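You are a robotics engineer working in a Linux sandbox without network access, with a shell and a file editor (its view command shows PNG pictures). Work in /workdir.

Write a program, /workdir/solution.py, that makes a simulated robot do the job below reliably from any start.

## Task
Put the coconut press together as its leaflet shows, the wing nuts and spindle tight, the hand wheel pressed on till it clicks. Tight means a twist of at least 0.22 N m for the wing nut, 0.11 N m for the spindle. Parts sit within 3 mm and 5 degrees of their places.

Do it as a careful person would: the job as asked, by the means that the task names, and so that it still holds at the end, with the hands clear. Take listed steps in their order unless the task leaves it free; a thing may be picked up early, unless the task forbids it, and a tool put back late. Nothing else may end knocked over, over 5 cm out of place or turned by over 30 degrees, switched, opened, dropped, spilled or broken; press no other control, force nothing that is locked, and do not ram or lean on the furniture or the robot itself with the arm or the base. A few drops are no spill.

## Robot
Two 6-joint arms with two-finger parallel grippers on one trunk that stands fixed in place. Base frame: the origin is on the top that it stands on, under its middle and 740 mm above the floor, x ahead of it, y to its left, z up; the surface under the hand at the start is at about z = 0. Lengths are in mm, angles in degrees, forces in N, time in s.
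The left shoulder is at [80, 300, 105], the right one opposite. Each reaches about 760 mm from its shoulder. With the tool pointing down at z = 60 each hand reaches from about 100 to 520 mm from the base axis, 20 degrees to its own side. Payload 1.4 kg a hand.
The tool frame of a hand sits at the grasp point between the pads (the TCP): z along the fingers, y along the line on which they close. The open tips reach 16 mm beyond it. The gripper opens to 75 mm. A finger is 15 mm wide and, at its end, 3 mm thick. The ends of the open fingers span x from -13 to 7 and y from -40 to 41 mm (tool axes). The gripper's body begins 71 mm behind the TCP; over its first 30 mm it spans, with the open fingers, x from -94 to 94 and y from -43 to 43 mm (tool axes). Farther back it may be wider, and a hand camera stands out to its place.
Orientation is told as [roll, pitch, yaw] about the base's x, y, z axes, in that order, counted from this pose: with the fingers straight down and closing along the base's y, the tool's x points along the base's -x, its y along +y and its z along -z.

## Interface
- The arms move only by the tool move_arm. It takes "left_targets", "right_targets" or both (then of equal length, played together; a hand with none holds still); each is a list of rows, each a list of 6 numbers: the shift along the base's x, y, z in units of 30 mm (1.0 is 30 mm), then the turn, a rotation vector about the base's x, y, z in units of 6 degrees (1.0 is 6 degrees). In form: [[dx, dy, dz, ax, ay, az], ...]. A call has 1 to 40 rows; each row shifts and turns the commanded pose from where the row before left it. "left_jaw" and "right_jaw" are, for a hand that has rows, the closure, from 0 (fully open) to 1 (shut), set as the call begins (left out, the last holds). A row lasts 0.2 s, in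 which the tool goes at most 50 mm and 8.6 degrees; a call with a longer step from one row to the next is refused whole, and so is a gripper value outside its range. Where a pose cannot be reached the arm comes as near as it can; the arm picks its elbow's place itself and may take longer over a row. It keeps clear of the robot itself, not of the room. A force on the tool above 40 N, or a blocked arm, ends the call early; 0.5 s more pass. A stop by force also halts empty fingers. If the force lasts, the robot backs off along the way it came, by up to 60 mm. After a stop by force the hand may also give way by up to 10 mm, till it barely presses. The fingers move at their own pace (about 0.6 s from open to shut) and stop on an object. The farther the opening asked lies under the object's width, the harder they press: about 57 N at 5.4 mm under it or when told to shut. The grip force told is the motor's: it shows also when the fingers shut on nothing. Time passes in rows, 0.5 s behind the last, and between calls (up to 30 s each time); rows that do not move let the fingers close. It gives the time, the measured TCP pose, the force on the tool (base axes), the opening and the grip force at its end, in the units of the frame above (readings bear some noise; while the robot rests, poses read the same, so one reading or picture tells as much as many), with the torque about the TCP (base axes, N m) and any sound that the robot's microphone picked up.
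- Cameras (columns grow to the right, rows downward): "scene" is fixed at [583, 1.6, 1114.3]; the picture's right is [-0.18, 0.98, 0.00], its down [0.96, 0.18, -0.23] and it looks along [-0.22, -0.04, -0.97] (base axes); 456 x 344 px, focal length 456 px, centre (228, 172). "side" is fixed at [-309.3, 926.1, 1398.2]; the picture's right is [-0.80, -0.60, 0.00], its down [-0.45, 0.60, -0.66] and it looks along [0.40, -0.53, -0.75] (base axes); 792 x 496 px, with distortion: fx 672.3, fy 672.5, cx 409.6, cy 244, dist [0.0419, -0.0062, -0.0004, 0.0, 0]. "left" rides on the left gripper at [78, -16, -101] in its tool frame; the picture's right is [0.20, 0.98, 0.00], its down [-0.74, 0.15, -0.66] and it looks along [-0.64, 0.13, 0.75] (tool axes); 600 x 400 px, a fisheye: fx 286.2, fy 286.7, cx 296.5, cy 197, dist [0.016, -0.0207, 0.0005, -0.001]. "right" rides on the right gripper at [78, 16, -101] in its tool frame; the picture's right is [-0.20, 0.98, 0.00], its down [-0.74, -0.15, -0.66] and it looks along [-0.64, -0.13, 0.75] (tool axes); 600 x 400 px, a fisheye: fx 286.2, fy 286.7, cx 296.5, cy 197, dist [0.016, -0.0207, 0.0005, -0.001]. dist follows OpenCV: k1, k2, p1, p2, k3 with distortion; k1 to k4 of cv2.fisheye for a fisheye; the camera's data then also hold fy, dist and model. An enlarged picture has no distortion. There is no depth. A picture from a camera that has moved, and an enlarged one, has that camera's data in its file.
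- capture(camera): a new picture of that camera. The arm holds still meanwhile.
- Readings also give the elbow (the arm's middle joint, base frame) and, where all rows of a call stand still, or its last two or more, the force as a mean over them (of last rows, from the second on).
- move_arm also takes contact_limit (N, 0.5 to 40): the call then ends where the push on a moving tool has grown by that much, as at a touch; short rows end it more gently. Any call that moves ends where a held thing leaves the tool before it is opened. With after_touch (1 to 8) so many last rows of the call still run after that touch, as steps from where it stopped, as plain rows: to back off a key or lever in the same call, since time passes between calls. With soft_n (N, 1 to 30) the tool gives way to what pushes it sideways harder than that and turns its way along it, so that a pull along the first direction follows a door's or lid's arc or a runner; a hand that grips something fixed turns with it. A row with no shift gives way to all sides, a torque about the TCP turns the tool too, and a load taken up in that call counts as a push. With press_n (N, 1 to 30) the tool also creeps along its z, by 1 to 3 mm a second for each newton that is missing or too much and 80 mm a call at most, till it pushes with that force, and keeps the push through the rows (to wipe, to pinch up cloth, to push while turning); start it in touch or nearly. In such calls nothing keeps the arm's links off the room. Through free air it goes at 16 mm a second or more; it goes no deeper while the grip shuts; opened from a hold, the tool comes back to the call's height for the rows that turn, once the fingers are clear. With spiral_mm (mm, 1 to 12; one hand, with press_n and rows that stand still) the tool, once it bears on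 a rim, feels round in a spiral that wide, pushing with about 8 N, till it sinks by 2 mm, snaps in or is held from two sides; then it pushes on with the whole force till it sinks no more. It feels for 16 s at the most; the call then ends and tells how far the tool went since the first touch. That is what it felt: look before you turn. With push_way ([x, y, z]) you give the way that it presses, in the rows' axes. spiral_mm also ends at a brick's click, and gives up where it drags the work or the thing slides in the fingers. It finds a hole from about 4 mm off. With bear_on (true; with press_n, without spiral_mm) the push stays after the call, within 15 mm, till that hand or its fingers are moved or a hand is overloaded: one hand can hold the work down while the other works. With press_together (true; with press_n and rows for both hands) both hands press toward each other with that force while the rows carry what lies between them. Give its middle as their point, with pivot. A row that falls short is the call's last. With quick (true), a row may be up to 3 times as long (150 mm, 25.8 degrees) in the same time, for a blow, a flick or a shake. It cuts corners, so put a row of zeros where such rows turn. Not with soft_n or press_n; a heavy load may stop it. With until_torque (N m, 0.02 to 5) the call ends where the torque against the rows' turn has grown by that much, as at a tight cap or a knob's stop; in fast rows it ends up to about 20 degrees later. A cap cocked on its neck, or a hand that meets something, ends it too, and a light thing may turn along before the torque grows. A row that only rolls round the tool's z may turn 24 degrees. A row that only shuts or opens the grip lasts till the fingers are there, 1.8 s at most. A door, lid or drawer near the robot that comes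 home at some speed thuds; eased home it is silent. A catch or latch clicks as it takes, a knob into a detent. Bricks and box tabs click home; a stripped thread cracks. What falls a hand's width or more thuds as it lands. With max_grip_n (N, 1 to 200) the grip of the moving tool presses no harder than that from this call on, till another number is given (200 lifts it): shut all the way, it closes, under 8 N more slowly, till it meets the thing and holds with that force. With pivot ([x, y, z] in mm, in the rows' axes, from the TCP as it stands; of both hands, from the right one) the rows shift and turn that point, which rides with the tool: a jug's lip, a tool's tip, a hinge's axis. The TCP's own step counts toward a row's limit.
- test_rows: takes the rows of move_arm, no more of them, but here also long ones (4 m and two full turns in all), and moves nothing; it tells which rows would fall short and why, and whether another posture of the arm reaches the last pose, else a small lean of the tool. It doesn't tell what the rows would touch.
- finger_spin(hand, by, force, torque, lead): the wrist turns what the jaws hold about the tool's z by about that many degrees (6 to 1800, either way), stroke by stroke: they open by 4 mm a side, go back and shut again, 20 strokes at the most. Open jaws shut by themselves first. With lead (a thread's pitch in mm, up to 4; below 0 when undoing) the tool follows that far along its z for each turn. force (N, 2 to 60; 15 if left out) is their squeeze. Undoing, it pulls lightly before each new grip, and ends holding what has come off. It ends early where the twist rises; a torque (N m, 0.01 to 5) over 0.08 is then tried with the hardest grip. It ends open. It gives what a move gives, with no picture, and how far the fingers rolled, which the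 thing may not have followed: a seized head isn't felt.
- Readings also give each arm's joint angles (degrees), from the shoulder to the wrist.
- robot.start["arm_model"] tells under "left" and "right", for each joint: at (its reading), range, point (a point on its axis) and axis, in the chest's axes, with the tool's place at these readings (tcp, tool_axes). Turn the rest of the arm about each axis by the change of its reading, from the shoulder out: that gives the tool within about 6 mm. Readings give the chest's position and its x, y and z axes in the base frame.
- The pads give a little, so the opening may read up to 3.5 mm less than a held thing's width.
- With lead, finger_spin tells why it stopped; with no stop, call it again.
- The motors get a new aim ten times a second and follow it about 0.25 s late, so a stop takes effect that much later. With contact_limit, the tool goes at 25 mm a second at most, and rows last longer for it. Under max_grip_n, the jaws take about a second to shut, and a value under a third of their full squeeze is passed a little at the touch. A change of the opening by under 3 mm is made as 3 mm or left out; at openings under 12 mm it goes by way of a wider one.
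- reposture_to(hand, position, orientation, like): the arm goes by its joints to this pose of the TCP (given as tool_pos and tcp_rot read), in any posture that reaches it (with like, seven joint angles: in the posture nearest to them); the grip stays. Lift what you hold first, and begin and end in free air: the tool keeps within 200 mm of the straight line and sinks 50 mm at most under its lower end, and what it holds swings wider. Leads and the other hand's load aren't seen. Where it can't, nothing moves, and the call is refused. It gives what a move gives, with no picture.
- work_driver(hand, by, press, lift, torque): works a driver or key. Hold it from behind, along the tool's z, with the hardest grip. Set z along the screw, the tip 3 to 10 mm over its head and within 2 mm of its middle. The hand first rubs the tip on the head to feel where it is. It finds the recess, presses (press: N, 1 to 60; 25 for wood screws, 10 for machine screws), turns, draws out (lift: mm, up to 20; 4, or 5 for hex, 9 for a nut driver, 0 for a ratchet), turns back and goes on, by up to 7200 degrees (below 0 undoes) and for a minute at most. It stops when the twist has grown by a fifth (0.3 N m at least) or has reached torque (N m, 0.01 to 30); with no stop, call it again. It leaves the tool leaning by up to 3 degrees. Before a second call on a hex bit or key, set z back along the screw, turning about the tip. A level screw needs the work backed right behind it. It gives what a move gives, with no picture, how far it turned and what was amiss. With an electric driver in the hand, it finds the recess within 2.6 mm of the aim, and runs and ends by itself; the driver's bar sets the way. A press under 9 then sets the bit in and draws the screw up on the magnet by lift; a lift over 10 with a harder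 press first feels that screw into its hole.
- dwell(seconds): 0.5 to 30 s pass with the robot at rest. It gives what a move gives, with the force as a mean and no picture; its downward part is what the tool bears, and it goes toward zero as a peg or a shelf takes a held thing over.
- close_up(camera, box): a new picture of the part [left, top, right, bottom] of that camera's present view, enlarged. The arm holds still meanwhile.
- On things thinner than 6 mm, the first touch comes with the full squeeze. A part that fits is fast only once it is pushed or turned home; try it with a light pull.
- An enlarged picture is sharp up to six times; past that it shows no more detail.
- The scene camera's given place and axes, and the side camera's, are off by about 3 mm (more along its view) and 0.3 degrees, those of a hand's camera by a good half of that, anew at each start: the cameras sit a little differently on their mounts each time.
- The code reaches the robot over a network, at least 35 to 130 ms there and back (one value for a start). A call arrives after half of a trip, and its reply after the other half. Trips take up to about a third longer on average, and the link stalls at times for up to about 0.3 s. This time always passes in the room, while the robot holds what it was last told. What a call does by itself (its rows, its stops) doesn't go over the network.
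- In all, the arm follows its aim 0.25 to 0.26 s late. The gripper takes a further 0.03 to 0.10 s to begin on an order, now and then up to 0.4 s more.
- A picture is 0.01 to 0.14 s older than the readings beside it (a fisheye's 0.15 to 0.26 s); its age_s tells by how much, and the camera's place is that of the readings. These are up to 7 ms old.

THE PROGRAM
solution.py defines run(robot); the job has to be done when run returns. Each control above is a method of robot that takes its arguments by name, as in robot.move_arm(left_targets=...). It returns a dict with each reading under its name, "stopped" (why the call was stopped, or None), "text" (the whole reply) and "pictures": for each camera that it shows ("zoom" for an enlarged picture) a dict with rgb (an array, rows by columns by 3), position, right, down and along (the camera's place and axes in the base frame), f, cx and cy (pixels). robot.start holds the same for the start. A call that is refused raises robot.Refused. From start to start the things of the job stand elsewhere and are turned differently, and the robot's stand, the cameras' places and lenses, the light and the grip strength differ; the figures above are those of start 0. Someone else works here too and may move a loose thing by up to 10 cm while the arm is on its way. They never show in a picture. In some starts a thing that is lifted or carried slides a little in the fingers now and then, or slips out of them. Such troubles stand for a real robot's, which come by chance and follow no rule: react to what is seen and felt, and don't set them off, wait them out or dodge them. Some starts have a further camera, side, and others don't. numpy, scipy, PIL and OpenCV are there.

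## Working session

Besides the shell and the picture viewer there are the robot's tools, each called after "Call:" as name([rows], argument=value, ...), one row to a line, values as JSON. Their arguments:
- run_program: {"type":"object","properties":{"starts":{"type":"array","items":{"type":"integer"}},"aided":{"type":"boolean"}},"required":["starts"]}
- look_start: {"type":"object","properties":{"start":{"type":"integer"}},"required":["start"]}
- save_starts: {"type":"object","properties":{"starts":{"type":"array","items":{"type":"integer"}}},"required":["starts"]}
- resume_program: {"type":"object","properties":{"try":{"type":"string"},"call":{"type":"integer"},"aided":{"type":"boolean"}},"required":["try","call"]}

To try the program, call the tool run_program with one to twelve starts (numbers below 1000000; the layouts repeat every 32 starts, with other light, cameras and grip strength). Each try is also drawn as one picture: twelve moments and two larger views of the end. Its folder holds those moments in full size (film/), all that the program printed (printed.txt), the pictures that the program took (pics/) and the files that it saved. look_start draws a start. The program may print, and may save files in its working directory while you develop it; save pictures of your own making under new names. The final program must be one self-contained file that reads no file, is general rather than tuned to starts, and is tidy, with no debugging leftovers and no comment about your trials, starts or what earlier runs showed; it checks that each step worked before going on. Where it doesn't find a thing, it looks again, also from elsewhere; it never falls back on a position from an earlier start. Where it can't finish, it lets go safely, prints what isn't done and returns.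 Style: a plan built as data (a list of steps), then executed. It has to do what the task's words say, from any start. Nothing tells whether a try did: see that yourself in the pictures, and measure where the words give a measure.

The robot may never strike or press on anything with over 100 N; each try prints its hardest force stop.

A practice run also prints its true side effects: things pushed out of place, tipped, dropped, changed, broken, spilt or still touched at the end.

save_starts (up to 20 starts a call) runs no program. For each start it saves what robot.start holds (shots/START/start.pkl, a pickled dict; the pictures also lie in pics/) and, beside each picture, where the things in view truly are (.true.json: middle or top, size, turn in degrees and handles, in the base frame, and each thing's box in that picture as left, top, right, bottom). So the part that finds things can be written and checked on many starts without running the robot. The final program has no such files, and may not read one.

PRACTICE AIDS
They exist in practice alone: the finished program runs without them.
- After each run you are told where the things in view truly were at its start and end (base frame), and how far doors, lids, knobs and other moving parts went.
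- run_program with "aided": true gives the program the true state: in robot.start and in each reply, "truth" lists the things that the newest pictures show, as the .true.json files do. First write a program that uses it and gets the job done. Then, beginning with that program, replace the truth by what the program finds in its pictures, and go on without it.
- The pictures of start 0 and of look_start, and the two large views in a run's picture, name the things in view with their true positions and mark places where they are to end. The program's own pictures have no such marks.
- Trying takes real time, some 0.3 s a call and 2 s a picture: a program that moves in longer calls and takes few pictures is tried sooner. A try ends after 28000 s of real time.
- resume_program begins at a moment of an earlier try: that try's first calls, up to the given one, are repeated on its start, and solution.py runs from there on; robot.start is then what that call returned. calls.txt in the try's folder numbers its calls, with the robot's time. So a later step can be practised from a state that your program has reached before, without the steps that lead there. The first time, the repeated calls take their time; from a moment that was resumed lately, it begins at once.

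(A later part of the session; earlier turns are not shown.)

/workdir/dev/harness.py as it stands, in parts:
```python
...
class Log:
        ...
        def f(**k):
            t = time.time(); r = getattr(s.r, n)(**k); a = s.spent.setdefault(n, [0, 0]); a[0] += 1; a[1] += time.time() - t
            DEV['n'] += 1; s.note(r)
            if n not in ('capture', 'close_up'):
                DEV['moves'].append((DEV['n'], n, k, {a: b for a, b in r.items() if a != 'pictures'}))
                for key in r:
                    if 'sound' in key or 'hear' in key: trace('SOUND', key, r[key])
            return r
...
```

Call:
run_program(starts=[44,45,46,47,48,49,50,51,52,53,54,55], aided=true)

```text
start 44: the program ran to its end; ended at 1600 s after 1019 calls; force stops 0; side effects: none; picture: runs/030_start44/film.png
truly, at the start (base frame, mm): press stand middle [238.0, 5.0, 91.0], turned -3.0 degrees; drip pan middle [269.0, 226.0, 10.0], turned -102.0 degrees; sieve disc middle [230.0, 384.0, 11.0], turned -109.0 degrees; pulp bag middle [505.0, 365.0, 33.0], turned -60.0 degrees; press cylinder middle [437.0, 177.0, 44.0], turned -81.0 degrees; piston middle [169.0, -189.0, 23.0], turned -147.0 degrees; crossbar middle [545.0, -327.0, 11.0], turned 44.0 degrees; enamel beaker middle [376.0, -223.0, 19.0], turned 37.0 degrees; wing nut middle [375.0, -309.0, 12.0], turned 103.0 degrees; wing nut middle [284.0, -222.0, 12.0], turned -120.0 degrees; spindle middle [394.0, -411.0, 12.0], turned 131.0 degrees; hand wheel middle [185.0, -314.0, 13.0], turned 179.0 degrees; spindle block middle [260.0, -310.0, 14.0], turned 90.0 degrees; locking peg middle [460.0, 525.0, 46.0], turned 90.0 degrees; cross divider middle [290.0, 516.0, 35.0], turned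 0.0 degrees; locking peg middle [460.0, 575.0, 46.0], turned 90.0 degrees
truly, at the end (base frame, mm): press stand middle [238.0, 5.0, 91.0], turned -3.0 degrees; drip pan middle [237.0, 17.0, 62.0], turned -4.0 degrees; sieve disc middle [238.0, 32.0, 67.0], turned -157.0 degrees; pulp bag middle [237.0, 33.0, 94.0], turned -108.0 degrees; press cylinder middle [238.0, 34.0, 100.0], turned -88.0 degrees; piston middle [238.0, 33.0, 130.0], turned -107.0 degrees; crossbar middle [239.0, 32.0, 167.0], turned -3.0 degrees; enamel beaker middle [234.0, -71.0, 27.0], turned 109.0 degrees; wing nut middle [149.0, 37.0, 180.0], turned -65.0 degrees; wing nut middle [329.0, 27.0, 180.0], turned -121.0 degrees; spindle middle [239.0, 32.0, 193.0], turned -80.0 degrees; hand wheel middle [239.0, 32.0, 233.0], turned 120.0 degrees; cross divider middle [290.0, 516.0, 35.0], turned 0.0 degrees; end wall middle [290.0, 558.0, 35.0], turned 0.0 degrees; cross divider middle [290.0, 600.0, 35.0], turned 0.0 degrees; cross divider middle [290.0, 642.0, 35.0], turned 0.0 degrees
pan: things are not as they were at the pan
piston: the arm was stopped: stopped in row 7 (left hand): the held thing left the tool; the commanded pose is now the measured one
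{'capture': (62, 58), 'close_up': (426, 385), 'move_arm': (518, 1915), 'test_rows': (13, 3)} real 2553 cpu 120 sim 1600.4

start 45: the program ran to its end; ended at 1454 s after 926 calls; force stops 0; side effects: none; picture: runs/030_start45/film.png
truly, at the start (base frame, mm): press stand middle [207.0, -100.0, 91.0], turned -14.0 degrees; drip pan middle [156.0, 129.0, 10.0], turned -82.0 degrees; sieve disc middle [302.0, 300.0, 11.0], turned -70.0 degrees; pulp bag middle [539.0, 224.0, 33.0], turned -34.0 degrees; press cylinder middle [339.0, 113.0, 44.0], turned -98.0 degrees; piston middle [200.0, -305.0, 23.0], turned -90.0 degrees; crossbar middle [398.0, -195.0, 11.0], turned -97.0 degrees; enamel beaker middle [318.0, -319.0, 19.0], turned -35.0 degrees; wing nut middle [70.0, -466.0, 12.0], turned -7.0 degrees; wing nut middle [357.0, -518.0, 12.0], turned 71.0 degrees; spindle middle [314.0, -411.0, 12.0], turned -103.0 degrees; hand wheel middle [468.0, -365.0, 13.0], turned -70.0 degrees; locking peg middle [410.0, 425.0, 46.0], turned 90.0 degrees; locking peg middle [410.0, 475.0, 46.0], turned 90.0 degrees; cross divider middle [240.0, 416.0, 35.0], turned 0.0 degrees; peg holder middle [410.0, 500.0, 24.0], turned -90.0 degrees
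truly, at the end (base frame, mm): press stand middle [206.0, -100.0, 91.0], turned -14.0 degrees; drip pan middle [208.0, -89.0, 62.0], turned -14.0 degrees; sieve disc middle [212.0, -74.0, 67.0], turned 140.0 degrees; pulp bag middle [211.0, -75.0, 94.0], turned -123.0 degrees; press cylinder middle [212.0, -74.0, 100.0], turned -66.0 degrees; piston middle [212.0, -75.0, 130.0], turned 49.0 degrees; crossbar middle [214.0, -75.0, 167.0], turned -14.0 degrees; enamel beaker middle [187.0, -175.0, 27.0], turned 56.0 degrees; wing nut middle [126.0, -53.0, 180.0], turned 92.0 degrees; wing nut middle [300.0, -97.0, 180.0], turned -134.0 degrees; spindle middle [214.0, -75.0, 193.0], turned -90.0 degrees; hand wheel middle [214.0, -75.0, 233.0], turned -50.0 degrees; locking peg middle [410.0, 525.0, 46.0], turned 90.0 degrees; cross divider middle [240.0, 542.0, 35.0], turned 0.0 degrees; cross divider middle [240.0, 500.0, 35.0], turned 0.0 degrees; locking peg middle [410.0, 475.0, 46.0], turned 90.0 degrees
sieve: things are not as they were at the sieve
spindle: things are not as they were at the spindle
{'capture': (74, 66), 'close_up': (401, 354), 'move_arm': (439, 1717), 'test_rows': (12, 2)} real 2336 cpu 120 sim 1454.4

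start 46: the program ran to its end; ended at 1836 s after 1140 calls; force stops 0; side effects: none; picture: runs/030_start46/film.png
truly, at the start (base frame, mm): press stand middle [338.0, 52.0, 91.0], turned -93.0 degrees; drip pan middle [226.0, 288.0, 10.0], turned 95.0 degrees; sieve disc middle [168.0, 456.0, 11.0], turned 62.0 degrees; pulp bag middle [476.0, 451.0, 33.0], turned -124.0 degrees; press cylinder middle [393.0, 302.0, 44.0], turned -102.0 degrees; piston middle [118.0, -102.0, 23.0], turned -112.0 degrees; crossbar middle [592.0, -250.0, 11.0], turned -107.0 degrees; enamel beaker middle [383.0, -133.0, 19.0], turned -89.0 degrees; wing nut middle [337.0, -227.0, 12.0], turned -141.0 degrees; wing nut middle [472.0, -236.0, 12.0], turned 11.0 degrees; spindle middle [129.0, 78.0, 12.0], turned 89.0 degrees; hand wheel middle [146.0, -360.0, 13.0], turned 103.0 degrees; spindle block middle [260.0, -260.0, 14.0], turned 90.0 degrees; press leaflet middle [597.0, 92.0, 133.0], turned -90.0 degrees; locking peg middle [460.0, 575.0, 46.0], turned 90.0 degrees; cross divider middle [290.0, 566.0, 35.0], turned 0.0 degrees
truly, at the end (base frame, mm): press stand middle [338.0, 52.0, 91.0], turned -93.0 degrees; drip pan middle [350.0, 52.0, 62.0], turned -93.0 degrees; press cylinder middle [366.0, 50.0, 100.0], turned -108.0 degrees; piston middle [366.0, 50.0, 130.0], turned 40.0 degrees; crossbar middle [364.0, 50.0, 167.0], turned -93.0 degrees; enamel beaker middle [262.0, 56.0, 27.0], turned -77.0 degrees; wing nut middle [359.0, -39.0, 180.0], turned -152.0 degrees; wing nut middle [369.0, 140.0, 180.0], turned 162.0 degrees; spindle middle [364.0, 50.0, 193.0], turned -168.0 degrees; hand wheel middle [200.0, -335.0, 17.0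], turned 91.0 degrees; cross divider middle [290.0, 566.0, 35.0], turned 0.0 degrees; spindle block middle [260.0, -260.0, 14.0], turned 90.0 degrees; end wall middle [290.0, 608.0, 35.0], turned 0.0 degrees; cross divider middle [290.0, 650.0, 35.0], turned 0.0 degrees; locking peg middle [460.0, 575.0, 46.0], turned 90.0 degrees; floor fan vanes middle [218.0, -682.0, 250.0], turned to 0.0 degrees (shut 0.0, open 180.0)
truly, parts that move: floor fan vanes turns from 0 (shut) to 180 (open) degrees: 0 at the start, 0 to 0 on the way, 0 at the end
bag: the bag does not sit right
cylinder: the cylinder does not sit right
wheel: the fingers do not get round the wheel
wheel: the fingers do not get round the wheel
wheel: no grip takes the wheel to its seat
wheel: the fingers do not get round the wheel
wheel: the fingers do not get round the wheel
wheel: the fingers do not get round the wheel
wheel: things are not as they were at the wheel
NOT DONE wheel
{'capture': (115, 103), 'close_up': (487, 408), 'move_arm': (520, 1900), 'test_rows': (18, 3)} real 2711 cpu 204 sim 1835.7

start 47: the program ran to its end; ended at 1645 s after 1077 calls; force stops 0; side effects: none; picture: runs/030_start47/film.png
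truly, at the start (base frame, mm): press stand middle [314.0, -16.0, 91.0], turned -92.0 degrees; drip pan middle [236.0, 212.0, 10.0], turned 177.0 degrees; sieve disc middle [177.0, 388.0, 11.0], turned -15.0 degrees; pulp bag middle [446.0, 410.0, 33.0], turned -69.0 degrees; press cylinder middle [400.0, 276.0, 44.0], turned 163.0 degrees; piston middle [358.0, -375.0, 23.0], turned -89.0 degrees; crossbar middle [480.0, -280.0, 11.0], turned -90.0 degrees; enamel beaker middle [419.0, -188.0, 19.0], turned -177.0 degrees; wing nut middle [536.0, -246.0, 12.0], turned -166.0 degrees; wing nut middle [49.0, -123.0, 12.0], turned 31.0 degrees; spindle middle [359.0, -290.0, 12.0], turned -129.0 degrees; hand wheel middle [221.0, -394.0, 13.0], turned 2.0 degrees; spindle block middle [260.0, -310.0, 14.0], turned 90.0 degrees; locking peg middle [460.0, 525.0, 46.0], turned 90.0 degrees; cross divider middle [290.0, 516.0, 35.0], turned 0.0 degrees; locking peg middle [460.0, 575.0, 46.0], turned 90.0 degrees
truly, at the end (base frame, mm): press stand middle [314.0, -16.0, 91.0], turned -92.0 degrees; drip pan middle [326.0, -15.0, 62.0], turned -92.0 degrees; sieve disc middle [343.0, -15.0, 67.0], turned 43.0 degrees; pulp bag middle [342.0, -15.0, 94.0], turned -132.0 degrees; press cylinder middle [342.0, -14.0, 100.0], turned 163.0 degrees; piston middle [341.0, -14.0, 130.0], turned -81.0 degrees; crossbar middle [341.0, -17.0, 167.0], turned -92.0 degrees; enamel beaker middle [237.0, -14.0, 27.0], turned 76.0 degrees; wing nut middle [338.0, -107.0, 180.0], turned -137.0 degrees; wing nut middle [343.0, 73.0, 180.0], turned 55.0 degrees; spindle middle [341.0, -17.0, 193.0], turned -123.0 degrees; hand wheel middle [341.0, -17.0, 233.0], turned 120.0 degrees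; cross divider middle [290.0, 516.0, 35.0], turned 0.0 degrees; end wall middle [290.0, 558.0, 35.0], turned 0.0 degrees; cross divider middle [290.0, 600.0, 35.0], turned 0.0 degrees; locking peg middle [460.0, 525.0, 46.0], turned 90.0 degrees
second nut: things are not as they were at the second nut
wheel: the wheel does not go down
{'capture': (70, 64), 'close_up': (416, 332), 'move_arm': (579, 2128), 'test_rows': (12, 2)} real 2717 cpu 121 sim 1645.5

start 48: the program ran to its end; ended at 1395 s after 889 calls; force stops 0; side effects: none; picture: runs/030_start48/film.png
truly, at the start (base frame, mm): press stand middle [355.0, 57.0, 91.0], turned 97.0 degrees; drip pan middle [312.0, 298.0, 10.0], turned -90.0 degrees; sieve disc middle [292.0, 444.0, 11.0], turned -11.0 degrees; pulp bag middle [459.0, 431.0, 33.0], turned -171.0 degrees; press cylinder middle [479.0, 305.0, 44.0], turned -77.0 degrees; piston middle [151.0, -119.0, 23.0], turned 37.0 degrees; crossbar middle [589.0, -258.0, 11.0], turned 172.0 degrees; enamel beaker middle [303.0, -204.0, 19.0], turned 0.0 degrees; wing nut middle [170.0, -262.0, 12.0], turned -51.0 degrees; wing nut middle [471.0, -117.0, 12.0], turned 93.0 degrees; spindle middle [394.0, -265.0, 12.0], turned 64.0 degrees; hand wheel middle [200.0, -334.0, 13.0], turned 6.0 degrees; spindle block middle [355.0, -292.0, 14.0], turned 80.0 degrees; cross divider middle [340.0, 566.0, 35.0], turned 0.0 degrees; locking peg middle [510.0, 575.0, 46.0], turned 90.0 degrees; press leaflet middle [644.0, 75.0, 133.0], turned -90.0 degrees
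truly, at the end (base frame, mm): press stand middle [355.0, 57.0, 91.0], turned 97.0 degrees; drip pan middle [344.0, 55.0, 62.0], turned 97.0 degrees; sieve disc middle [328.0, 53.0, 67.0], turned 30.0 degrees; pulp bag middle [328.0, 52.0, 94.0], turned 125.0 degrees; press cylinder middle [328.0, 54.0, 100.0], turned -62.0 degrees; piston middle [328.0, 53.0, 130.0], turned 180.0 degrees; crossbar middle [328.0, 54.0, 167.0], turned -83.0 degrees; enamel beaker middle [432.0, 66.0, 27.0], turned 22.0 degrees; wing nut middle [318.0, 143.0, 180.0], turned 156.0 degrees; wing nut middle [340.0, -36.0, 180.0], turned 54.0 degrees; spindle middle [394.0, -265.0, 12.0], turned 65.0 degrees; hand wheel middle [200.0, -334.0, 13.0], turned 6.0 degrees; spindle block middle [355.0, -292.0, 14.0], turned 80.0 degrees; cross divider middle [340.0, 566.0, 35.0], turned 0.0 degrees; floor fan vanes middle [268.0, -682.0, 250.0], turned to 0.0 degrees (shut 0.0, open 180.0); end wall middle [340.0, 608.0, 35.0], turned 0.0 degrees
truly, parts that move: floor fan vanes turns from 0 (shut) to 180 (open) degrees: 0 at the start, 0 to 0 on the way, 0 at the end
pan: the hand cannot get to the pan this way
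sieve: the arm was stopped: stopped in row 8 (left hand): the held thing left the tool; the commanded pose is now the measured one
spindle: no grip takes the spindle to its seat
spindle: no grip takes the spindle to its seat
spindle: no grip takes the spindle to its seat
spindle: no grip takes the spindle to its seat
spindle: no grip takes the spindle to its seat
spindle: no grip takes the spindle to its seat
spindle: no grip takes the spindle to its seat
NOT DONE spindle
{'capture': (82, 78), 'close_up': (360, 316), 'move_arm': (435, 1583), 'test_rows': (12, 3)} real 2176 cpu 120 sim 1394.9

start 49: the program ran to its end; ended at 285 s after 199 calls; force stops 0; side effects: none; picture: runs/030_start49/film.png
truly, at the start (base frame, mm): press stand middle [384.0, 40.0, 91.0], turned -84.0 degrees; drip pan middle [239.0, 282.0, 10.0], turned 96.0 degrees; sieve disc middle [287.0, 465.0, 11.0], turned -87.0 degrees; pulp bag middle [478.0, 280.0, 33.0], turned 75.0 degrees; press cylinder middle [502.0, 412.0, 44.0], turned -129.0 degrees; piston middle [150.0, -60.0, 23.0], turned -72.0 degrees; crossbar middle [613.0, -224.0, 11.0], turned 26.0 degrees; enamel beaker middle [413.0, -149.0, 19.0], turned -41.0 degrees; wing nut middle [303.0, -335.0, 12.0], turned 5.0 degrees; wing nut middle [448.0, -269.0, 12.0], turned 104.0 degrees; spindle middle [177.0, -195.0, 12.0], turned 140.0 degrees; hand wheel middle [262.0, -169.0, 13.0], turned 53.0 degrees; spindle block middle [310.0, -260.0, 14.0], turned 90.0 degrees; cross divider middle [340.0, 566.0, 35.0], turned 0.0 degrees; locking peg middle [510.0, 575.0, 46.0], turned 90.0 degrees; press leaflet middle [644.0, 75.0, 133.0], turned -90.0 degrees
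truly, at the end (base frame, mm): press stand middle [384.0, 40.0, 91.0], turned -84.0 degrees; drip pan middle [393.0, 42.0, 62.0], turned -85.0 degrees; sieve disc middle [287.0, 465.0, 11.0], turned -87.0 degrees; pulp bag middle [478.0, 280.0, 33.0], turned 75.0 degrees; press cylinder middle [502.0, 412.0, 44.0], turned -129.0 degrees; piston middle [150.0, -60.0, 23.0], turned -72.0 degrees; crossbar middle [613.0, -224.0, 11.0], turned 26.0 degrees; enamel beaker middle [308.0, 32.0, 27.0], turned -51.0 degrees; wing nut middle [303.0, -335.0, 12.0], turned 5.0 degrees; wing nut middle [448.0, -269.0, 12.0], turned 104.0 degrees; spindle middle [177.0, -195.0, 12.0], turned 140.0 degrees; hand wheel middle [262.0, -169.0, 13.0], turned 53.0 degrees; cross divider middle [340.0, 566.0, 35.0], turned 0.0 degrees; end wall middle [340.0, 608.0, 35.0], turned 0.0 degrees; cross divider middle [340.0, 650.0, 35.0], turned 0.0 degrees; spindle block middle [310.0, -260.0, 14.0], turned 90.0 degrees
truly, parts that move: floor fan vanes turns from 0 (shut) to 180 (open) degrees: 0 at the start, 0 to 0 on the way, 0 at the end
sieve: no grip takes the sieve to its seat
sieve: no grip takes the sieve to its seat
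sieve: no grip takes the sieve to its seat
sieve: no grip takes the sieve to its seat
sieve: no grip takes the sieve to its seat
sieve: no grip takes the sieve to its seat
sieve: no grip takes the sieve to its seat
NOT DONE sieve
{'capture': (28, 29), 'close_up': (108, 92), 'move_arm': (61, 158), 'test_rows': (2, 0)} real 474 cpu 101 sim 285.1

start 50: the program ran to its end; ended at 1904 s after 1158 calls; force stops 0; side effects: none; picture: runs/030_start50/film.png
truly, at the start (base frame, mm): press stand middle [324.0, 98.0, 91.0], turned -91.0 degrees; drip pan middle [267.0, 306.0, 10.0], turned -84.0 degrees; sieve disc middle [161.0, 477.0, 11.0], turned -160.0 degrees; pulp bag middle [437.0, 499.0, 33.0], turned -104.0 degrees; press cylinder middle [445.0, 320.0, 44.0], turned -90.0 degrees; piston middle [211.0, -84.0, 23.0], turned -91.0 degrees; crossbar middle [386.0, -178.0, 11.0], turned -81.0 degrees; enamel beaker middle [54.0, -137.0, 19.0], turned 149.0 degrees; wing nut middle [490.0, -223.0, 12.0], turned -159.0 degrees; wing nut middle [363.0, -325.0, 12.0], turned 92.0 degrees; spindle middle [96.0, 73.0, 12.0], turned -170.0 degrees; hand wheel middle [242.0, -311.0, 13.0], turned -71.0 degrees; spindle block middle [260.0, -210.0, 14.0], turned 90.0 degrees; press leaflet middle [594.0, 125.0, 133.0], turned -90.0 degrees; locking peg middle [460.0, 625.0, 46.0], turned 90.0 degrees; cross divider middle [290.0, 616.0, 35.0], turned 0.0 degrees
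truly, at the end (base frame, mm): press stand middle [324.0, 98.0, 91.0], turned -91.0 degrees; drip pan middle [336.0, 98.0, 62.0], turned -91.0 degrees; press cylinder middle [352.0, 99.0, 100.0], turned -75.0 degrees; piston middle [351.0, 99.0, 130.0], turned -19.0 degrees; crossbar middle [351.0, 99.0, 167.0], turned -91.0 degrees; enamel beaker middle [248.0, 100.0, 27.0], turned 13.0 degrees; wing nut middle [349.0, 8.0, 180.0], turned -134.0 degrees; wing nut middle [351.0, 188.0, 180.0], turned 162.0 degrees; spindle middle [351.0, 99.0, 193.0], turned 120.0 degrees; hand wheel middle [351.0, 99.0, 233.0], turned 156.0 degrees; cross divider middle [290.0, 616.0, 35.0], turned 0.0 degrees; end wall middle [290.0, 658.0, 35.0], turned 0.0 degrees; floor fan vanes middle [218.0, -632.0, 250.0], turned to 0.0 degrees (shut 0.0, open 180.0); locking peg middle [460.0, 625.0, 46.0], turned 90.0 degrees; cross divider middle [290.0, 700.0, 35.0], turned 0.0 degrees; locking peg middle [460.0, 675.0, 46.0], turned 90.0 degrees
truly, parts that move: floor fan vanes turns from 0 (shut) to 180 (open) degrees: 0 at the start, 0 to 0 on the way, 0 at the end
beaker: the hand cannot get to the beaker this way
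crossbar: things are not as they were at the crossbar
spindle: the fingers do not get round the spindle
wheel: the wheel does not go in
{'capture': (96, 91), 'close_up': (489, 419), 'move_arm': (557, 2123), 'test_rows': (16, 4)} real 2865 cpu 149 sim 1904.2

start 51: the program ran to its end; ended at 1484 s after 923 calls; force stops 0; side effects: none; picture: runs/030_start51/film.png
truly, at the start (base frame, mm): press stand middle [366.0, 57.0, 91.0], turned -92.0 degrees; drip pan middle [268.0, 262.0, 10.0], turned -89.0 degrees; sieve disc middle [231.0, 419.0, 11.0], turned 146.0 degrees; pulp bag middle [421.0, 421.0, 33.0], turned 84.0 degrees; press cylinder middle [448.0, 266.0, 44.0], turned -107.0 degrees; piston middle [311.0, -135.0, 23.0], turned -102.0 degrees; crossbar middle [514.0, -273.0, 11.0], turned 87.0 degrees; enamel beaker middle [155.0, -326.0, 19.0], turned 101.0 degrees; wing nut middle [397.0, -144.0, 12.0], turned -87.0 degrees; wing nut middle [440.0, -332.0, 12.0], turned -88.0 degrees; spindle middle [188.0, -248.0, 12.0], turned -122.0 degrees; hand wheel middle [151.0, -161.0, 13.0], turned 151.0 degrees; spindle block middle [310.0, -260.0, 14.0], turned 90.0 degrees; cross divider middle [340.0, 566.0, 35.0], turned 0.0 degrees; locking peg middle [510.0, 575.0, 46.0], turned 90.0 degrees; press leaflet middle [644.0, 75.0, 133.0], turned -90.0 degrees
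truly, at the end (base frame, mm): press stand middle [366.0, 57.0, 91.0], turned -92.0 degrees; drip pan middle [378.0, 55.0, 62.0], turned -92.0 degrees; sieve disc middle [393.0, 55.0, 67.0], turned 69.0 degrees; pulp bag middle [391.0, 55.0, 94.0], turned 38.0 degrees; press cylinder middle [394.0, 53.0, 100.0], turned -74.0 degrees; piston middle [393.0, 54.0, 130.0], turned -89.0 degrees; crossbar middle [393.0, 57.0, 167.0], turned 88.0 degrees; enamel beaker middle [289.0, 59.0, 27.0], turned -35.0 degrees; wing nut middle [389.0, -34.0, 180.0], turned -149.0 degrees; wing nut middle [395.0, 146.0, 180.0], turned 162.0 degrees; spindle middle [393.0, 57.0, 193.0], turned -122.0 degrees; hand wheel middle [393.0, 57.0, 233.0], turned -142.0 degrees; cross divider middle [340.0, 566.0, 35.0], turned 0.0 degrees; end wall middle [340.0, 608.0, 35.0], turned 0.0 degrees; cross divider middle [340.0, 650.0, 35.0], turned 0.0 degrees; cross divider middle [340.0, 692.0, 35.0], turned 0.0 degrees
truly, parts that move: floor fan vanes turns from 0 (shut) to 180 (open) degrees: 0 at the start, 0 to 0 on the way, 0 at the end
cylinder: the cylinder does not sit right
{'capture': (64, 61), 'close_up': (387, 326), 'move_arm': (460, 1790), 'test_rows': (12, 3)} real 2363 cpu 109 sim 1484.1

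start 52: the program ran to its end; ended at 1605 s after 1030 calls; force stops 0; side effects: none; picture: runs/030_start52/film.png
truly, at the start (base frame, mm): press stand middle [314.0, -46.0, 91.0], turned 171.0 degrees; drip pan middle [288.0, 176.0, 10.0], turned -100.0 degrees; sieve disc middle [323.0, 334.0, 11.0], turned 173.0 degrees; pulp bag middle [464.0, 320.0, 33.0], turned -52.0 degrees; press cylinder middle [445.0, 170.0, 44.0], turned -90.0 degrees; piston middle [241.0, -257.0, 23.0], turned -87.0 degrees; crossbar middle [537.0, -396.0, 11.0], turned -165.0 degrees; enamel beaker middle [446.0, -269.0, 19.0], turned 104.0 degrees; wing nut middle [373.0, -229.0, 12.0], turned -100.0 degrees; wing nut middle [393.0, -422.0, 12.0], turned 102.0 degrees; spindle middle [343.0, -434.0, 12.0], turned -13.0 degrees; hand wheel middle [148.0, -425.0, 13.0], turned -99.0 degrees; spindle block middle [260.0, -360.0, 14.0], turned 90.0 degrees; locking peg middle [460.0, 475.0, 46.0], turned 90.0 degrees; cross divider middle [290.0, 466.0, 35.0], turned 0.0 degrees; locking peg middle [460.0, 525.0, 46.0], turned 90.0 degrees
truly, at the end (base frame, mm): press stand middle [314.0, -46.0, 91.0], turned 171.0 degrees; drip pan middle [313.0, -58.0, 62.0], turned 171.0 degrees; sieve disc middle [311.0, -73.0, 67.0], turned 88.0 degrees; pulp bag middle [311.0, -72.0, 94.0], turned -135.0 degrees; press cylinder middle [311.0, -73.0, 100.0], turned -88.0 degrees; piston middle [310.0, -73.0, 130.0], turned -141.0 degrees; crossbar middle [309.0, -72.0, 167.0], turned 171.0 degrees; enamel beaker middle [326.0, 29.0, 27.0], turned -175.0 degrees; wing nut middle [221.0, -58.0, 180.0], turned -115.0 degrees; wing nut middle [399.0, -86.0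, 180.0], turned -144.0 degrees; spindle middle [309.0, -72.0, 193.0], turned -111.0 degrees; hand wheel middle [309.0, -72.0, 233.0], turned 75.0 degrees; end wall middle [290.0, 508.0, 35.0], turned 0.0 degrees; cross divider middle [290.0, 550.0, 35.0], turned 0.0 degrees; cross divider middle [290.0, 466.0, 35.0], turned 0.0 degrees; cross divider middle [290.0, 592.0, 35.0], turned 0.0 degrees
crossbar: things are not as they were at the crossbar
{'capture': (63, 55), 'close_up': (395, 305), 'move_arm': (560, 2154), 'test_rows': (12, 2)} real 2716 cpu 123 sim 1605.4

start 53: the program ran to its end; ended at 1194 s after 810 calls; force stops 0; side effects: none; picture: runs/030_start53/film.png
truly, at the start (base frame, mm): press stand middle [387.0, -174.0, 91.0], turned -178.0 degrees; drip pan middle [310.0, 44.0, 10.0], turned -79.0 degrees; sieve disc middle [108.0, 115.0, 11.0], turned -42.0 degrees; pulp bag middle [477.0, 227.0, 33.0], turned -176.0 degrees; press cylinder middle [483.0, 42.0, 44.0], turned -96.0 degrees; piston middle [194.0, -384.0, 23.0], turned -152.0 degrees; crossbar middle [605.0, -490.0, 11.0], turned -110.0 degrees; enamel beaker middle [406.0, -362.0, 19.0], turned 13.0 degrees; wing nut middle [514.0, -581.0, 12.0], turned -65.0 degrees; wing nut middle [343.0, -512.0, 12.0], turned -168.0 degrees; spindle middle [322.0, -427.0, 12.0], turned 161.0 degrees; hand wheel middle [444.0, -550.0, 13.0], turned -173.0 degrees; cross divider middle [340.0, 366.0, 35.0], turned 0.0 degrees; locking peg middle [510.0, 375.0, 46.0], turned 90.0 degrees; end wall middle [340.0, 408.0, 35.0], turned 0.0 degrees; locking peg middle [510.0, 425.0, 46.0], turned 90.0 degrees
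truly, at the end (base frame, mm): press stand middle [387.0, -174.0, 91.0], turned -178.0 degrees; drip pan middle [389.0, -183.0, 62.0], turned -178.0 degrees; sieve disc middle [389.0, -200.0, 67.0], turned -100.0 degrees; pulp bag middle [388.0, -201.0, 94.0], turned 108.0 degrees; press cylinder middle [388.0, -198.0, 100.0], turned -141.0 degrees; piston middle [388.0, -198.0, 130.0], turned 164.0 degrees; crossbar middle [388.0, -201.0, 167.0], turned 2.0 degrees; enamel beaker middle [384.0, -97.0, 27.0], turned 105.0 degrees; wing nut middle [478.0, -197.0, 180.0], turned 16.0 degrees; wing nut middle [298.0, -203.0, 180.0], turned -163.0 degrees; spindle middle [322.0, -427.0, 12.0], turned 161.0 degrees; hand wheel middle [444.0, -550.0, 13.0], turned -173.0 degrees; end wall middle [340.0, 534.0, 35.0], turned 0.0 degrees; cross divider middle [340.0, 492.0, 35.0], turned 0.0 degrees; cross divider middle [340.0, 450.0, 35.0], turned 0.0 degrees; end wall middle [340.0, 408.0, 35.0], turned 0.0 degrees
truly, parts that move: floor fan vanes turns from 0 (shut) to 180 (open) degrees: 0 at the start, 0 to 0 on the way, 0 at the end
bag: the bag does not sit right
second nut: the fingers do not get round the second nut
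spindle: no grip takes the spindle to its seat
spindle: no grip takes the spindle to its seat
spindle: no grip takes the spindle to its seat
spindle: no grip takes the spindle to its seat
spindle: no grip takes the spindle to its seat
spindle: no grip takes the spindle to its seat
spindle: no grip takes the spindle to its seat
NOT DONE spindle
{'capture': (68, 63), 'close_up': (365, 334), 'move_arm': (366, 1234), 'test_rows': (11, 3)} real 1816 cpu 107 sim 1194.3

start 54: the program ran to its end; ended at 546 s after 526 calls; force stops 0; side effects: none; picture: runs/030_start54/film.png
truly, at the start (base frame, mm): press stand middle [287.0, -99.0, 91.0], turned -172.0 degrees; drip pan middle [212.0, 140.0, 10.0], turned -99.0 degrees; sieve disc middle [208.0, 312.0, 11.0], turned 75.0 degrees; pulp bag middle [444.0, 305.0, 33.0], turned -29.0 degrees; press cylinder middle [384.0, 136.0, 44.0], turned -82.0 degrees; piston middle [321.0, -406.0, 23.0], turned -160.0 degrees; crossbar middle [435.0, -393.0, 11.0], turned -88.0 degrees; enamel beaker middle [272.0, -279.0, 19.0], turned 29.0 degrees; wing nut middle [187.0, -543.0, 12.0], turned -168.0 degrees; wing nut middle [37.0, -149.0, 12.0], turned 133.0 degrees; spindle middle [458.0, -536.0, 12.0], turned -123.0 degrees; hand wheel middle [177.0, -304.0, 13.0], turned 31.0 degrees; locking peg middle [410.0, 425.0, 46.0], turned 90.0 degrees; locking peg middle [410.0, 475.0, 46.0], turned 90.0 degrees; cross divider middle [240.0, 416.0, 35.0], turned 0.0 degrees; peg holder middle [410.0, 500.0, 24.0], turned -90.0 degrees
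truly, at the end (base frame, mm): press stand middle [287.0, -99.0, 91.0], turned -172.0 degrees; drip pan middle [288.0, -110.0, 62.0], turned -171.0 degrees; sieve disc middle [291.0, -126.0, 67.0], turned -81.0 degrees; pulp bag middle [290.0, -125.0, 94.0], turned -114.0 degrees; press cylinder middle [291.0, -127.0, 100.0], turned -54.0 degrees; piston middle [290.0, -125.0, 130.0], turned -140.0 degrees; crossbar middle [291.0, -125.0, 167.0], turned 8.0 degrees; enamel beaker middle [276.0, -22.0, 27.0], turned 124.0 degrees; wing nut middle [187.0, -543.0, 12.0], turned -168.0 degrees; wing nut middle [41.0, -140.0, 12.0], turned 108.0 degrees; spindle middle [458.0, -536.0, 12.0], turned -123.0 degrees; hand wheel middle [177.0, -304.0, 13.0], turned 31.0 degrees; locking peg middle [410.0, 525.0, 46.0], turned 90.0 degrees; locking peg middle [410.0, 575.0, 46.0], turned 90.0 degrees; locking peg middle [410.0, 475.0, 46.0], turned 90.0 degrees; cross divider middle [240.0, 542.0, 35.0], turned 0.0 degrees
truly, parts that move: floor fan vanes turns from 0 (shut) to 180 (open) degrees: 0 at the start, 0 to 0 on the way, 0 at the end
pan: the pan does not sit right
first nut: the fingers do not get round the first nut
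first nut: no grip takes the first nut to its seat
first nut: no grip takes the first nut to its seat
first nut: no grip takes the first nut to its seat
first nut: no grip takes the first nut to its seat
first nut: no grip takes the first nut to its seat
first nut: no grip takes the first nut to its seat
NOT DONE first nut
{'capture': (68, 65), 'close_up': (276, 239), 'move_arm': (173, 323), 'test_rows': (9, 2)} real 799 cpu 89 sim 545.6

start 55: the program ran to its end; ended at 1086 s after 616 calls; force stops 0; side effects: none; picture: runs/030_start55/film.png
truly, at the start (base frame, mm): press stand middle [304.0, -65.0, 91.0], turned 0.0 degrees; drip pan middle [264.0, 191.0, 10.0], turned -87.0 degrees; sieve disc middle [226.0, 349.0, 11.0], turned 150.0 degrees; pulp bag middle [453.0, 306.0, 33.0], turned -106.0 degrees; press cylinder middle [457.0, 147.0, 44.0], turned 159.0 degrees; piston middle [266.0, -250.0, 23.0], turned -55.0 degrees; crossbar middle [496.0, -123.0, 11.0], turned -96.0 degrees; enamel beaker middle [475.0, 34.0, 19.0], turned 98.0 degrees; wing nut middle [414.0, -246.0, 12.0], turned -55.0 degrees; wing nut middle [451.0, -414.0, 12.0], turned -95.0 degrees; spindle middle [557.0, -312.0, 12.0], turned -68.0 degrees; hand wheel middle [318.0, -444.0, 13.0], turned -117.0 degrees; spindle block middle [310.0, -360.0, 14.0], turned 90.0 degrees; cross divider middle [340.0, 466.0, 35.0], turned 0.0 degrees; locking peg middle [510.0, 475.0, 46.0], turned 90.0 degrees; end wall middle [340.0, 508.0, 35.0], turned 0.0 degrees
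truly, at the end (base frame, mm): press stand middle [304.0, -65.0, 91.0], turned 0.0 degrees; drip pan middle [264.0, 191.0, 10.0], turned -87.0 degrees; sieve disc middle [226.0, 349.0, 11.0], turned 150.0 degrees; pulp bag middle [453.0, 306.0, 33.0], turned -106.0 degrees; press cylinder middle [457.0, 147.0, 44.0], turned 159.0 degrees; piston middle [266.0, -250.0, 23.0], turned -55.0 degrees; crossbar middle [496.0, -123.0, 11.0], turned -96.0 degrees; enamel beaker middle [475.0, 34.0, 19.0], turned 98.0 degrees; wing nut middle [414.0, -246.0, 12.0], turned -55.0 degrees; wing nut middle [451.0, -414.0, 12.0], turned -95.0 degrees; spindle middle [557.0, -312.0, 12.0], turned -68.0 degrees; hand wheel middle [318.0, -444.0, 13.0], turned -117.0 degrees; cross divider middle [340.0, 550.0, 35.0], turned 0.0 degrees; end wall middle [340.0, 508.0, 35.0], turned 0.0 degrees; spindle block middle [310.0, -360.0, 14.0], turned 90.0 degrees; cross divider middle [340.0, 466.0, 35.0], turned 0.0 degrees
truly, parts that move: floor fan vanes turns from 0 (shut) to 180 (open) degrees: 0 at the start, 0 to 0 on the way, 0 at the end
beaker: the beaker is not on the table
beaker: the hand cannot get to the beaker this way
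beaker: no grip takes the beaker to its seat
beaker: no grip takes the beaker to its seat
beaker: no grip takes the beaker to its seat
beaker: no grip takes the beaker to its seat
beaker: no grip takes the beaker to its seat
NOT DONE beaker
{'capture': (164, 142), 'close_up': (302, 279), 'move_arm': (150, 464)} real 1211 cpu 221 sim 1086.3
```

View /workdir/runs/030_start45/film.png

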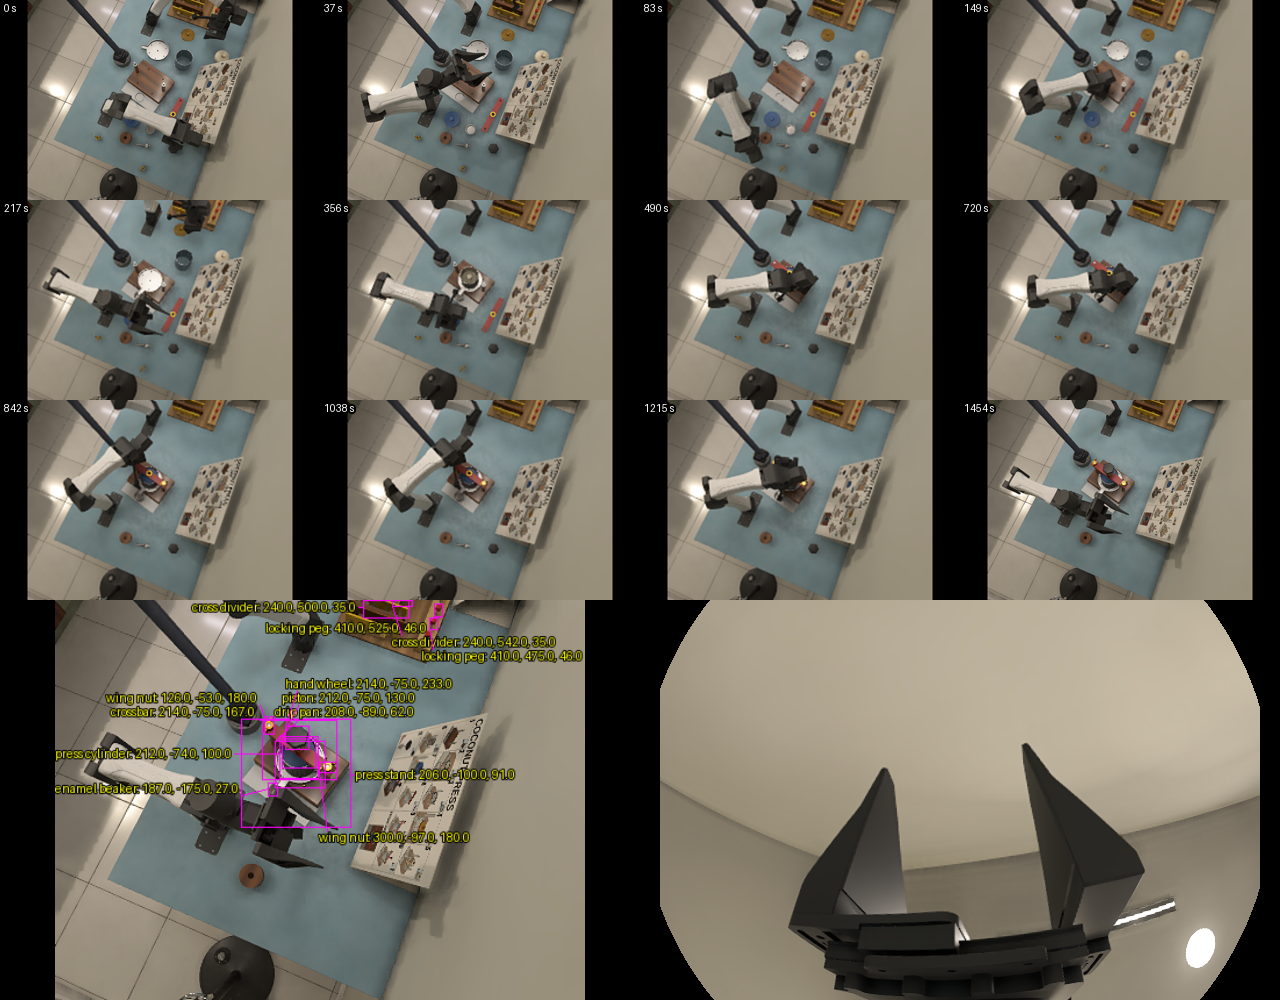

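```bash
cd /workdir && for s in 44 45 47 50 51 52; do echo == $s; grep -e ' push ' -e eased -e SOUND runs/030_start$s/trace.txt | cut -c1-200 | tail -n 5; done
```

```text
== 44
1009 1580 push 20 -3.76 [2.04 -0.97 12.10] [0.12 -0.24 0.13] [0.33 4.94 3.15 17.17 -1.76 1.57] [-0.13 -0.26 0.69 0.35 -1.11 -1.09] 
1010 1582 push 24 -7.10 [2.68 -0.10 14.48] [0.15 -0.26 0.11] [0.38 5.41 4.08 19.02 -2.29 1.21] [-0.19 0.14 0.58 0.88 -1.40 -0.81] 
1011 1583 SOUND heard snap
1011 1583 push 28 -10.82 [1.93 -0.49 16.85] [0.09 -0.39 0.18] [0.20 5.98 4.41 18.76 -2.68 2.01] [-0.12 0.55 0.91 0.46 -1.39 -1.43] snap
1012 1586 eased -1.06 [2.25 1.50 2.71] [-0.20 0.06 0.13] [-0.15 -0.17 0.09 -0.15 -0.43 -0.96]
== 45
916 1435 push 20 -4.73 [2.86 2.75 13.60] [0.17 -0.24 0.14] [0.66 2.67 3.87 16.83 -0.90 2.25] [-0.59 0.43 0.10 0.95 -1.51 -1.41] 
917 1437 push 24 -7.15 [3.20 2.06 14.66] [0.26 -0.22 0.15] [0.90 3.38 4.24 18.78 -1.20 2.32] [-0.86 0.37 0.55 0.87 -1.82 -1.45] 
918 1438 SOUND heard snap
918 1438 push 28 -8.17 [2.37 0.48 17.29] [-0.05 -0.50 0.15] [0.88 4.07 4.78 18.35 -1.15 2.98] [-0.90 0.41 0.69 0.76 -2.25 -1.97] snap
919 1440 eased -0.69 [1.43 -1.79 -1.69] [-0.09 -0.07 0.16] [-1.11 -0.30 0.16 -0.21 -2.05 -1.75]
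== 47
1067 1626 push 20 -3.94 [1.54 0.63 10.79] [0.18 -0.27 0.16] [0.42 4.35 3.34 18.34 0.54 1.79] [-0.35 0.23 0.00 1.15 -1.94 -1.03] 
1068 1628 push 24 -6.83 [0.97 -0.61 15.44] [0.13 -0.19 0.13] [0.35 5.50 3.52 19.09 0.37 1.56] [-0.35 0.11 0.56 0.90 -2.19 -0.71] 
1069 1630 SOUND heard snap
1069 1630 push 28 -11.84 [-0.93 -1.93 16.30] [0.08 -0.37 0.20] [0.21 5.81 4.24 18.43 -0.24 2.11] [-0.30 0.87 0.52 1.05 -1.95 -1.10] snap
1070 1632 eased -1.14 [2.79 2.15 3.77] [-0.21 0.06 0.17] [-0.20 0.12 -0.37 0.33 -0.84 -0.97]
== 50
1148 1883 push 16 -2.38 [0.45 -1.60 10.79] [-0.20 -0.22 0.12] [0.21 3.39 2.43 12.63 -0.64 2.66] [-0.23 0.02 0.05 0.82 -1.38 -0.66] 
1149 1884 push 20 -2.96 [0.88 -2.53 12.66] [-0.17 -0.25 0.16] [0.43 4.27 3.18 15.70 -1.06 2.80] [-0.46 -0.10 0.16 0.92 -1.96 -0.76] 
1150 1886 SOUND heard snap
1150 1886 push 24 -5.12 [1.02 -2.58 14.52] [-0.46 -0.16 0.12] [0.39 4.80 3.86 18.91 -2.11 2.93] [-0.43 0.15 0.34 0.84 -1.94 -0.85] snap
1151 1888 eased -0.27 [-0.29 -0.73 -1.04] [0.03 0.23 0.10] [-0.41 -0.20 0.14 -0.16 -1.06 -1.02]
== 51
913 1463 push 24 -4.51 [-0.72 -1.73 14.50] [-0.21 -0.15 0.12] [0.59 5.80 3.91 18.58 -0.14 1.94] [-0.50 0.10 0.23 1.12 -1.42 -0.61] 
914 1464 push 28 -10.59 [-0.71 -1.18 16.82] [-0.25 -0.18 0.12] [0.68 6.43 4.05 18.27 -0.28 2.06] [-0.68 0.57 0.78 0.89 -1.62 -0.58] 
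915 1466 SOUND heard snap
915 1466 push 32 -12.07 [-2.64 -0.39 18.48] [-0.28 -0.16 0.15] [0.53 7.29 4.71 18.85 -0.88 2.59] [-0.61 0.77 0.84 0.80 -1.48 -1.01] snap
916 1468 eased -0.96 [1.58 -2.12 2.55] [0.00 -0.03 0.17] [-0.45 0.03 -0.16 0.13 -1.48 -1.01]
== 52
1020 1588 push 16 -1.61 [2.28 0.63 13.75] [0.18 -0.18 0.11] [0.27 2.73 3.10 9.24 1.03 1.14] [-0.07 0.07 -0.00 0.87 -0.73 -1.21] 
1021 1589 push 20 -2.03 [3.18 1.29 15.53] [0.16 -0.10 0.16] [0.36 3.46 3.89 11.70 1.11 0.95] [-0.16 0.09 0.01 1.03 -0.85 -0.99] 
1022 1591 SOUND heard snap
1022 1591 push 24 -4.83 [2.29 0.24 16.74] [0.26 -0.36 0.09] [0.26 4.10 4.24 14.42 0.96 1.11] [-0.06 0.20 0.47 0.93 -0.78 -1.12] snap
1023 1592 eased -0.33 [0.53 0.16 0.70] [-0.12 -0.20 0.04] [-0.17 0.10 -0.15 0.13 -0.59 -0.97]
```

```bash
cd /workdir && cat > dev/final.py <<'E'
# final.py NNN: true errors of the parts in the stand's frame at the end (from the aided truth in moves.pkl / end truth)
import sys,glob,pickle,json,os; sys.path.insert(0,'/workdir/dev')
for d in sorted(glob.glob('/workdir/runs/%s_*'%sys.argv[1])): print(d, [f for f in os.listdir(d) if not f.startswith(('ov','cp_'))]); break
E
python3 dev/final.py 030; for s in 44 47 51 53; do echo == $s; grep -e ' placed ' runs/030_start$s/trace.txt | cut -c1-200 | head -7; done; ls runs/030_start44/pics | tail -4; ls runs/030_start44/film
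```

```text
/workdir/runs/030_start44 ['film', 'calls.txt', 'solution.py', 'trace.txt', 'printed.txt', 'moves.pkl', 'pics', 'film.png']
== 44
132 140 placed beaker [0.91 nan 0.92] [0.61 -0.56 0.36] 0.35 in stand [0.61 -103.36 8.36]
186 200 placed pan [0.83 1.00 1.00] [-1.11 0.97 0.04] 0.04 in stand [-1.11 0.97 52.04]
225 232 placed sieve [0.99 1.00 nan] [-0.15 -0.56 -0.22] 0.06 in stand [-1.30 0.40 56.11]
264 267 placed bag [0.77 0.98 nan] [-1.36 -0.19 -0.01] 0.73 in stand [-2.14 1.18 60.83]
324 314 placed cylinder [0.96 nan 1.00] [-0.43 0.94 -0.21] 0.11 in stand [-1.18 1.58 55.99]
388 391 placed piston [0.99 1.00 0.90] [0.01 0.20 -0.29] 0.08 in stand [-0.89 1.52 106.74]
428 429 placed crossbar [0.99 0.97 0.99] [-0.46 0.30 0.08] 0.32 in stand [-0.46 0.30 156.08]
== 47
122 137 placed beaker [0.98 1.00 0.74] [0.23 -0.15 0.05] 0.37 in stand [0.23 -102.95 8.05]
177 193 placed pan [0.81 0.88 0.79] [-1.23 1.76 -0.04] 0.06 in stand [-1.23 1.76 51.96]
213 241 placed sieve [1.00 1.00 1.00] [-0.61 0.55 -0.01] 0.08 in stand [-1.91 2.29 56.17]
258 281 placed bag [0.77 nan nan] [-0.10 0.82 -0.83] 0.94 in stand [-2.03 1.28 60.04]
317 331 placed cylinder [0.89 0.87 nan] [-1.69 0.30 -0.35] 0.28 in stand [-2.65 1.64 55.71]
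354 373 placed piston [0.98 nan 0.95] [-0.77 0.20 -0.21] 0.07 in stand [-2.54 0.30 107.10]
410 418 placed crossbar [0.95 0.90 0.98] [-0.01 0.33 -0.11] 0.47 in stand [-0.01 0.33 155.89]
== 51
124 132 placed beaker [0.94 nan nan] [0.71 -0.28 -0.23] 0.15 in stand [0.71 -103.08 7.77]
167 181 placed pan [0.77 0.88 0.89] [1.48 1.54 0.05] 0.13 in stand [1.48 1.54 52.05]
207 216 placed sieve [1.00 1.00 1.00] [-0.29 -0.69 -0.02] 0.16 in stand [1.13 0.83 56.24]
241 248 placed bag [0.79 0.99 0.94] [-0.99 -1.38 0.10] 0.53 in stand [0.31 -0.99 61.23]
296 293 placed cylinder [0.96 nan 0.88] [2.90 -0.30 -2.17] 1.57 in stand [3.91 1.03 53.80]
340 341 placed piston [0.93 1.00 0.93] [0.04 0.67 -0.23] 0.15 in stand [1.72 0.81 107.25]
384 385 placed crossbar [0.99 0.99 0.98] [-0.97 0.57 -0.44] 0.44 in stand [-0.97 0.57 155.56]
== 53
139 154 placed beaker [0.93 nan 0.98] [0.14 0.11 0.34] 0.27 in stand [0.14 -102.69 8.34]
180 191 placed pan [0.73 0.74 0.86] [-1.14 -0.89 0.05] 0.05 in stand [-1.14 -0.89 52.05]
214 222 placed sieve [0.98 1.00 nan] [0.84 -0.14 -0.30] 0.27 in stand [-0.31 -1.23 56.36]
255 263 placed bag [0.90 nan 0.86] [3.31 0.02 0.78] 0.46 in stand [-2.29 2.48 61.24]
298 313 placed bag [0.80 0.96 0.92] [0.24 -0.87 0.52] 0.32 in stand [-0.07 0.45 61.33]
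359 363 placed cylinder [0.86 0.97 0.95] [-0.06 -1.66 -0.43] 0.35 in stand [-0.84 -2.34 55.74]
401 404 placed piston [0.92 0.97 0.99] [-0.52 -0.68 -0.10] 0.01 in stand [0.36 -1.95 106.72]
997_right.json
997_right.png
998_zoom.json
998_zoom.png
00_0s.png
01_44s.png
02_94s.png
03_153s.png
04_244s.png
05_379s.png
06_523s.png
07_734s.png
08_917s.png
09_1133s.png
10_1322s.png
11_1600s.png
```

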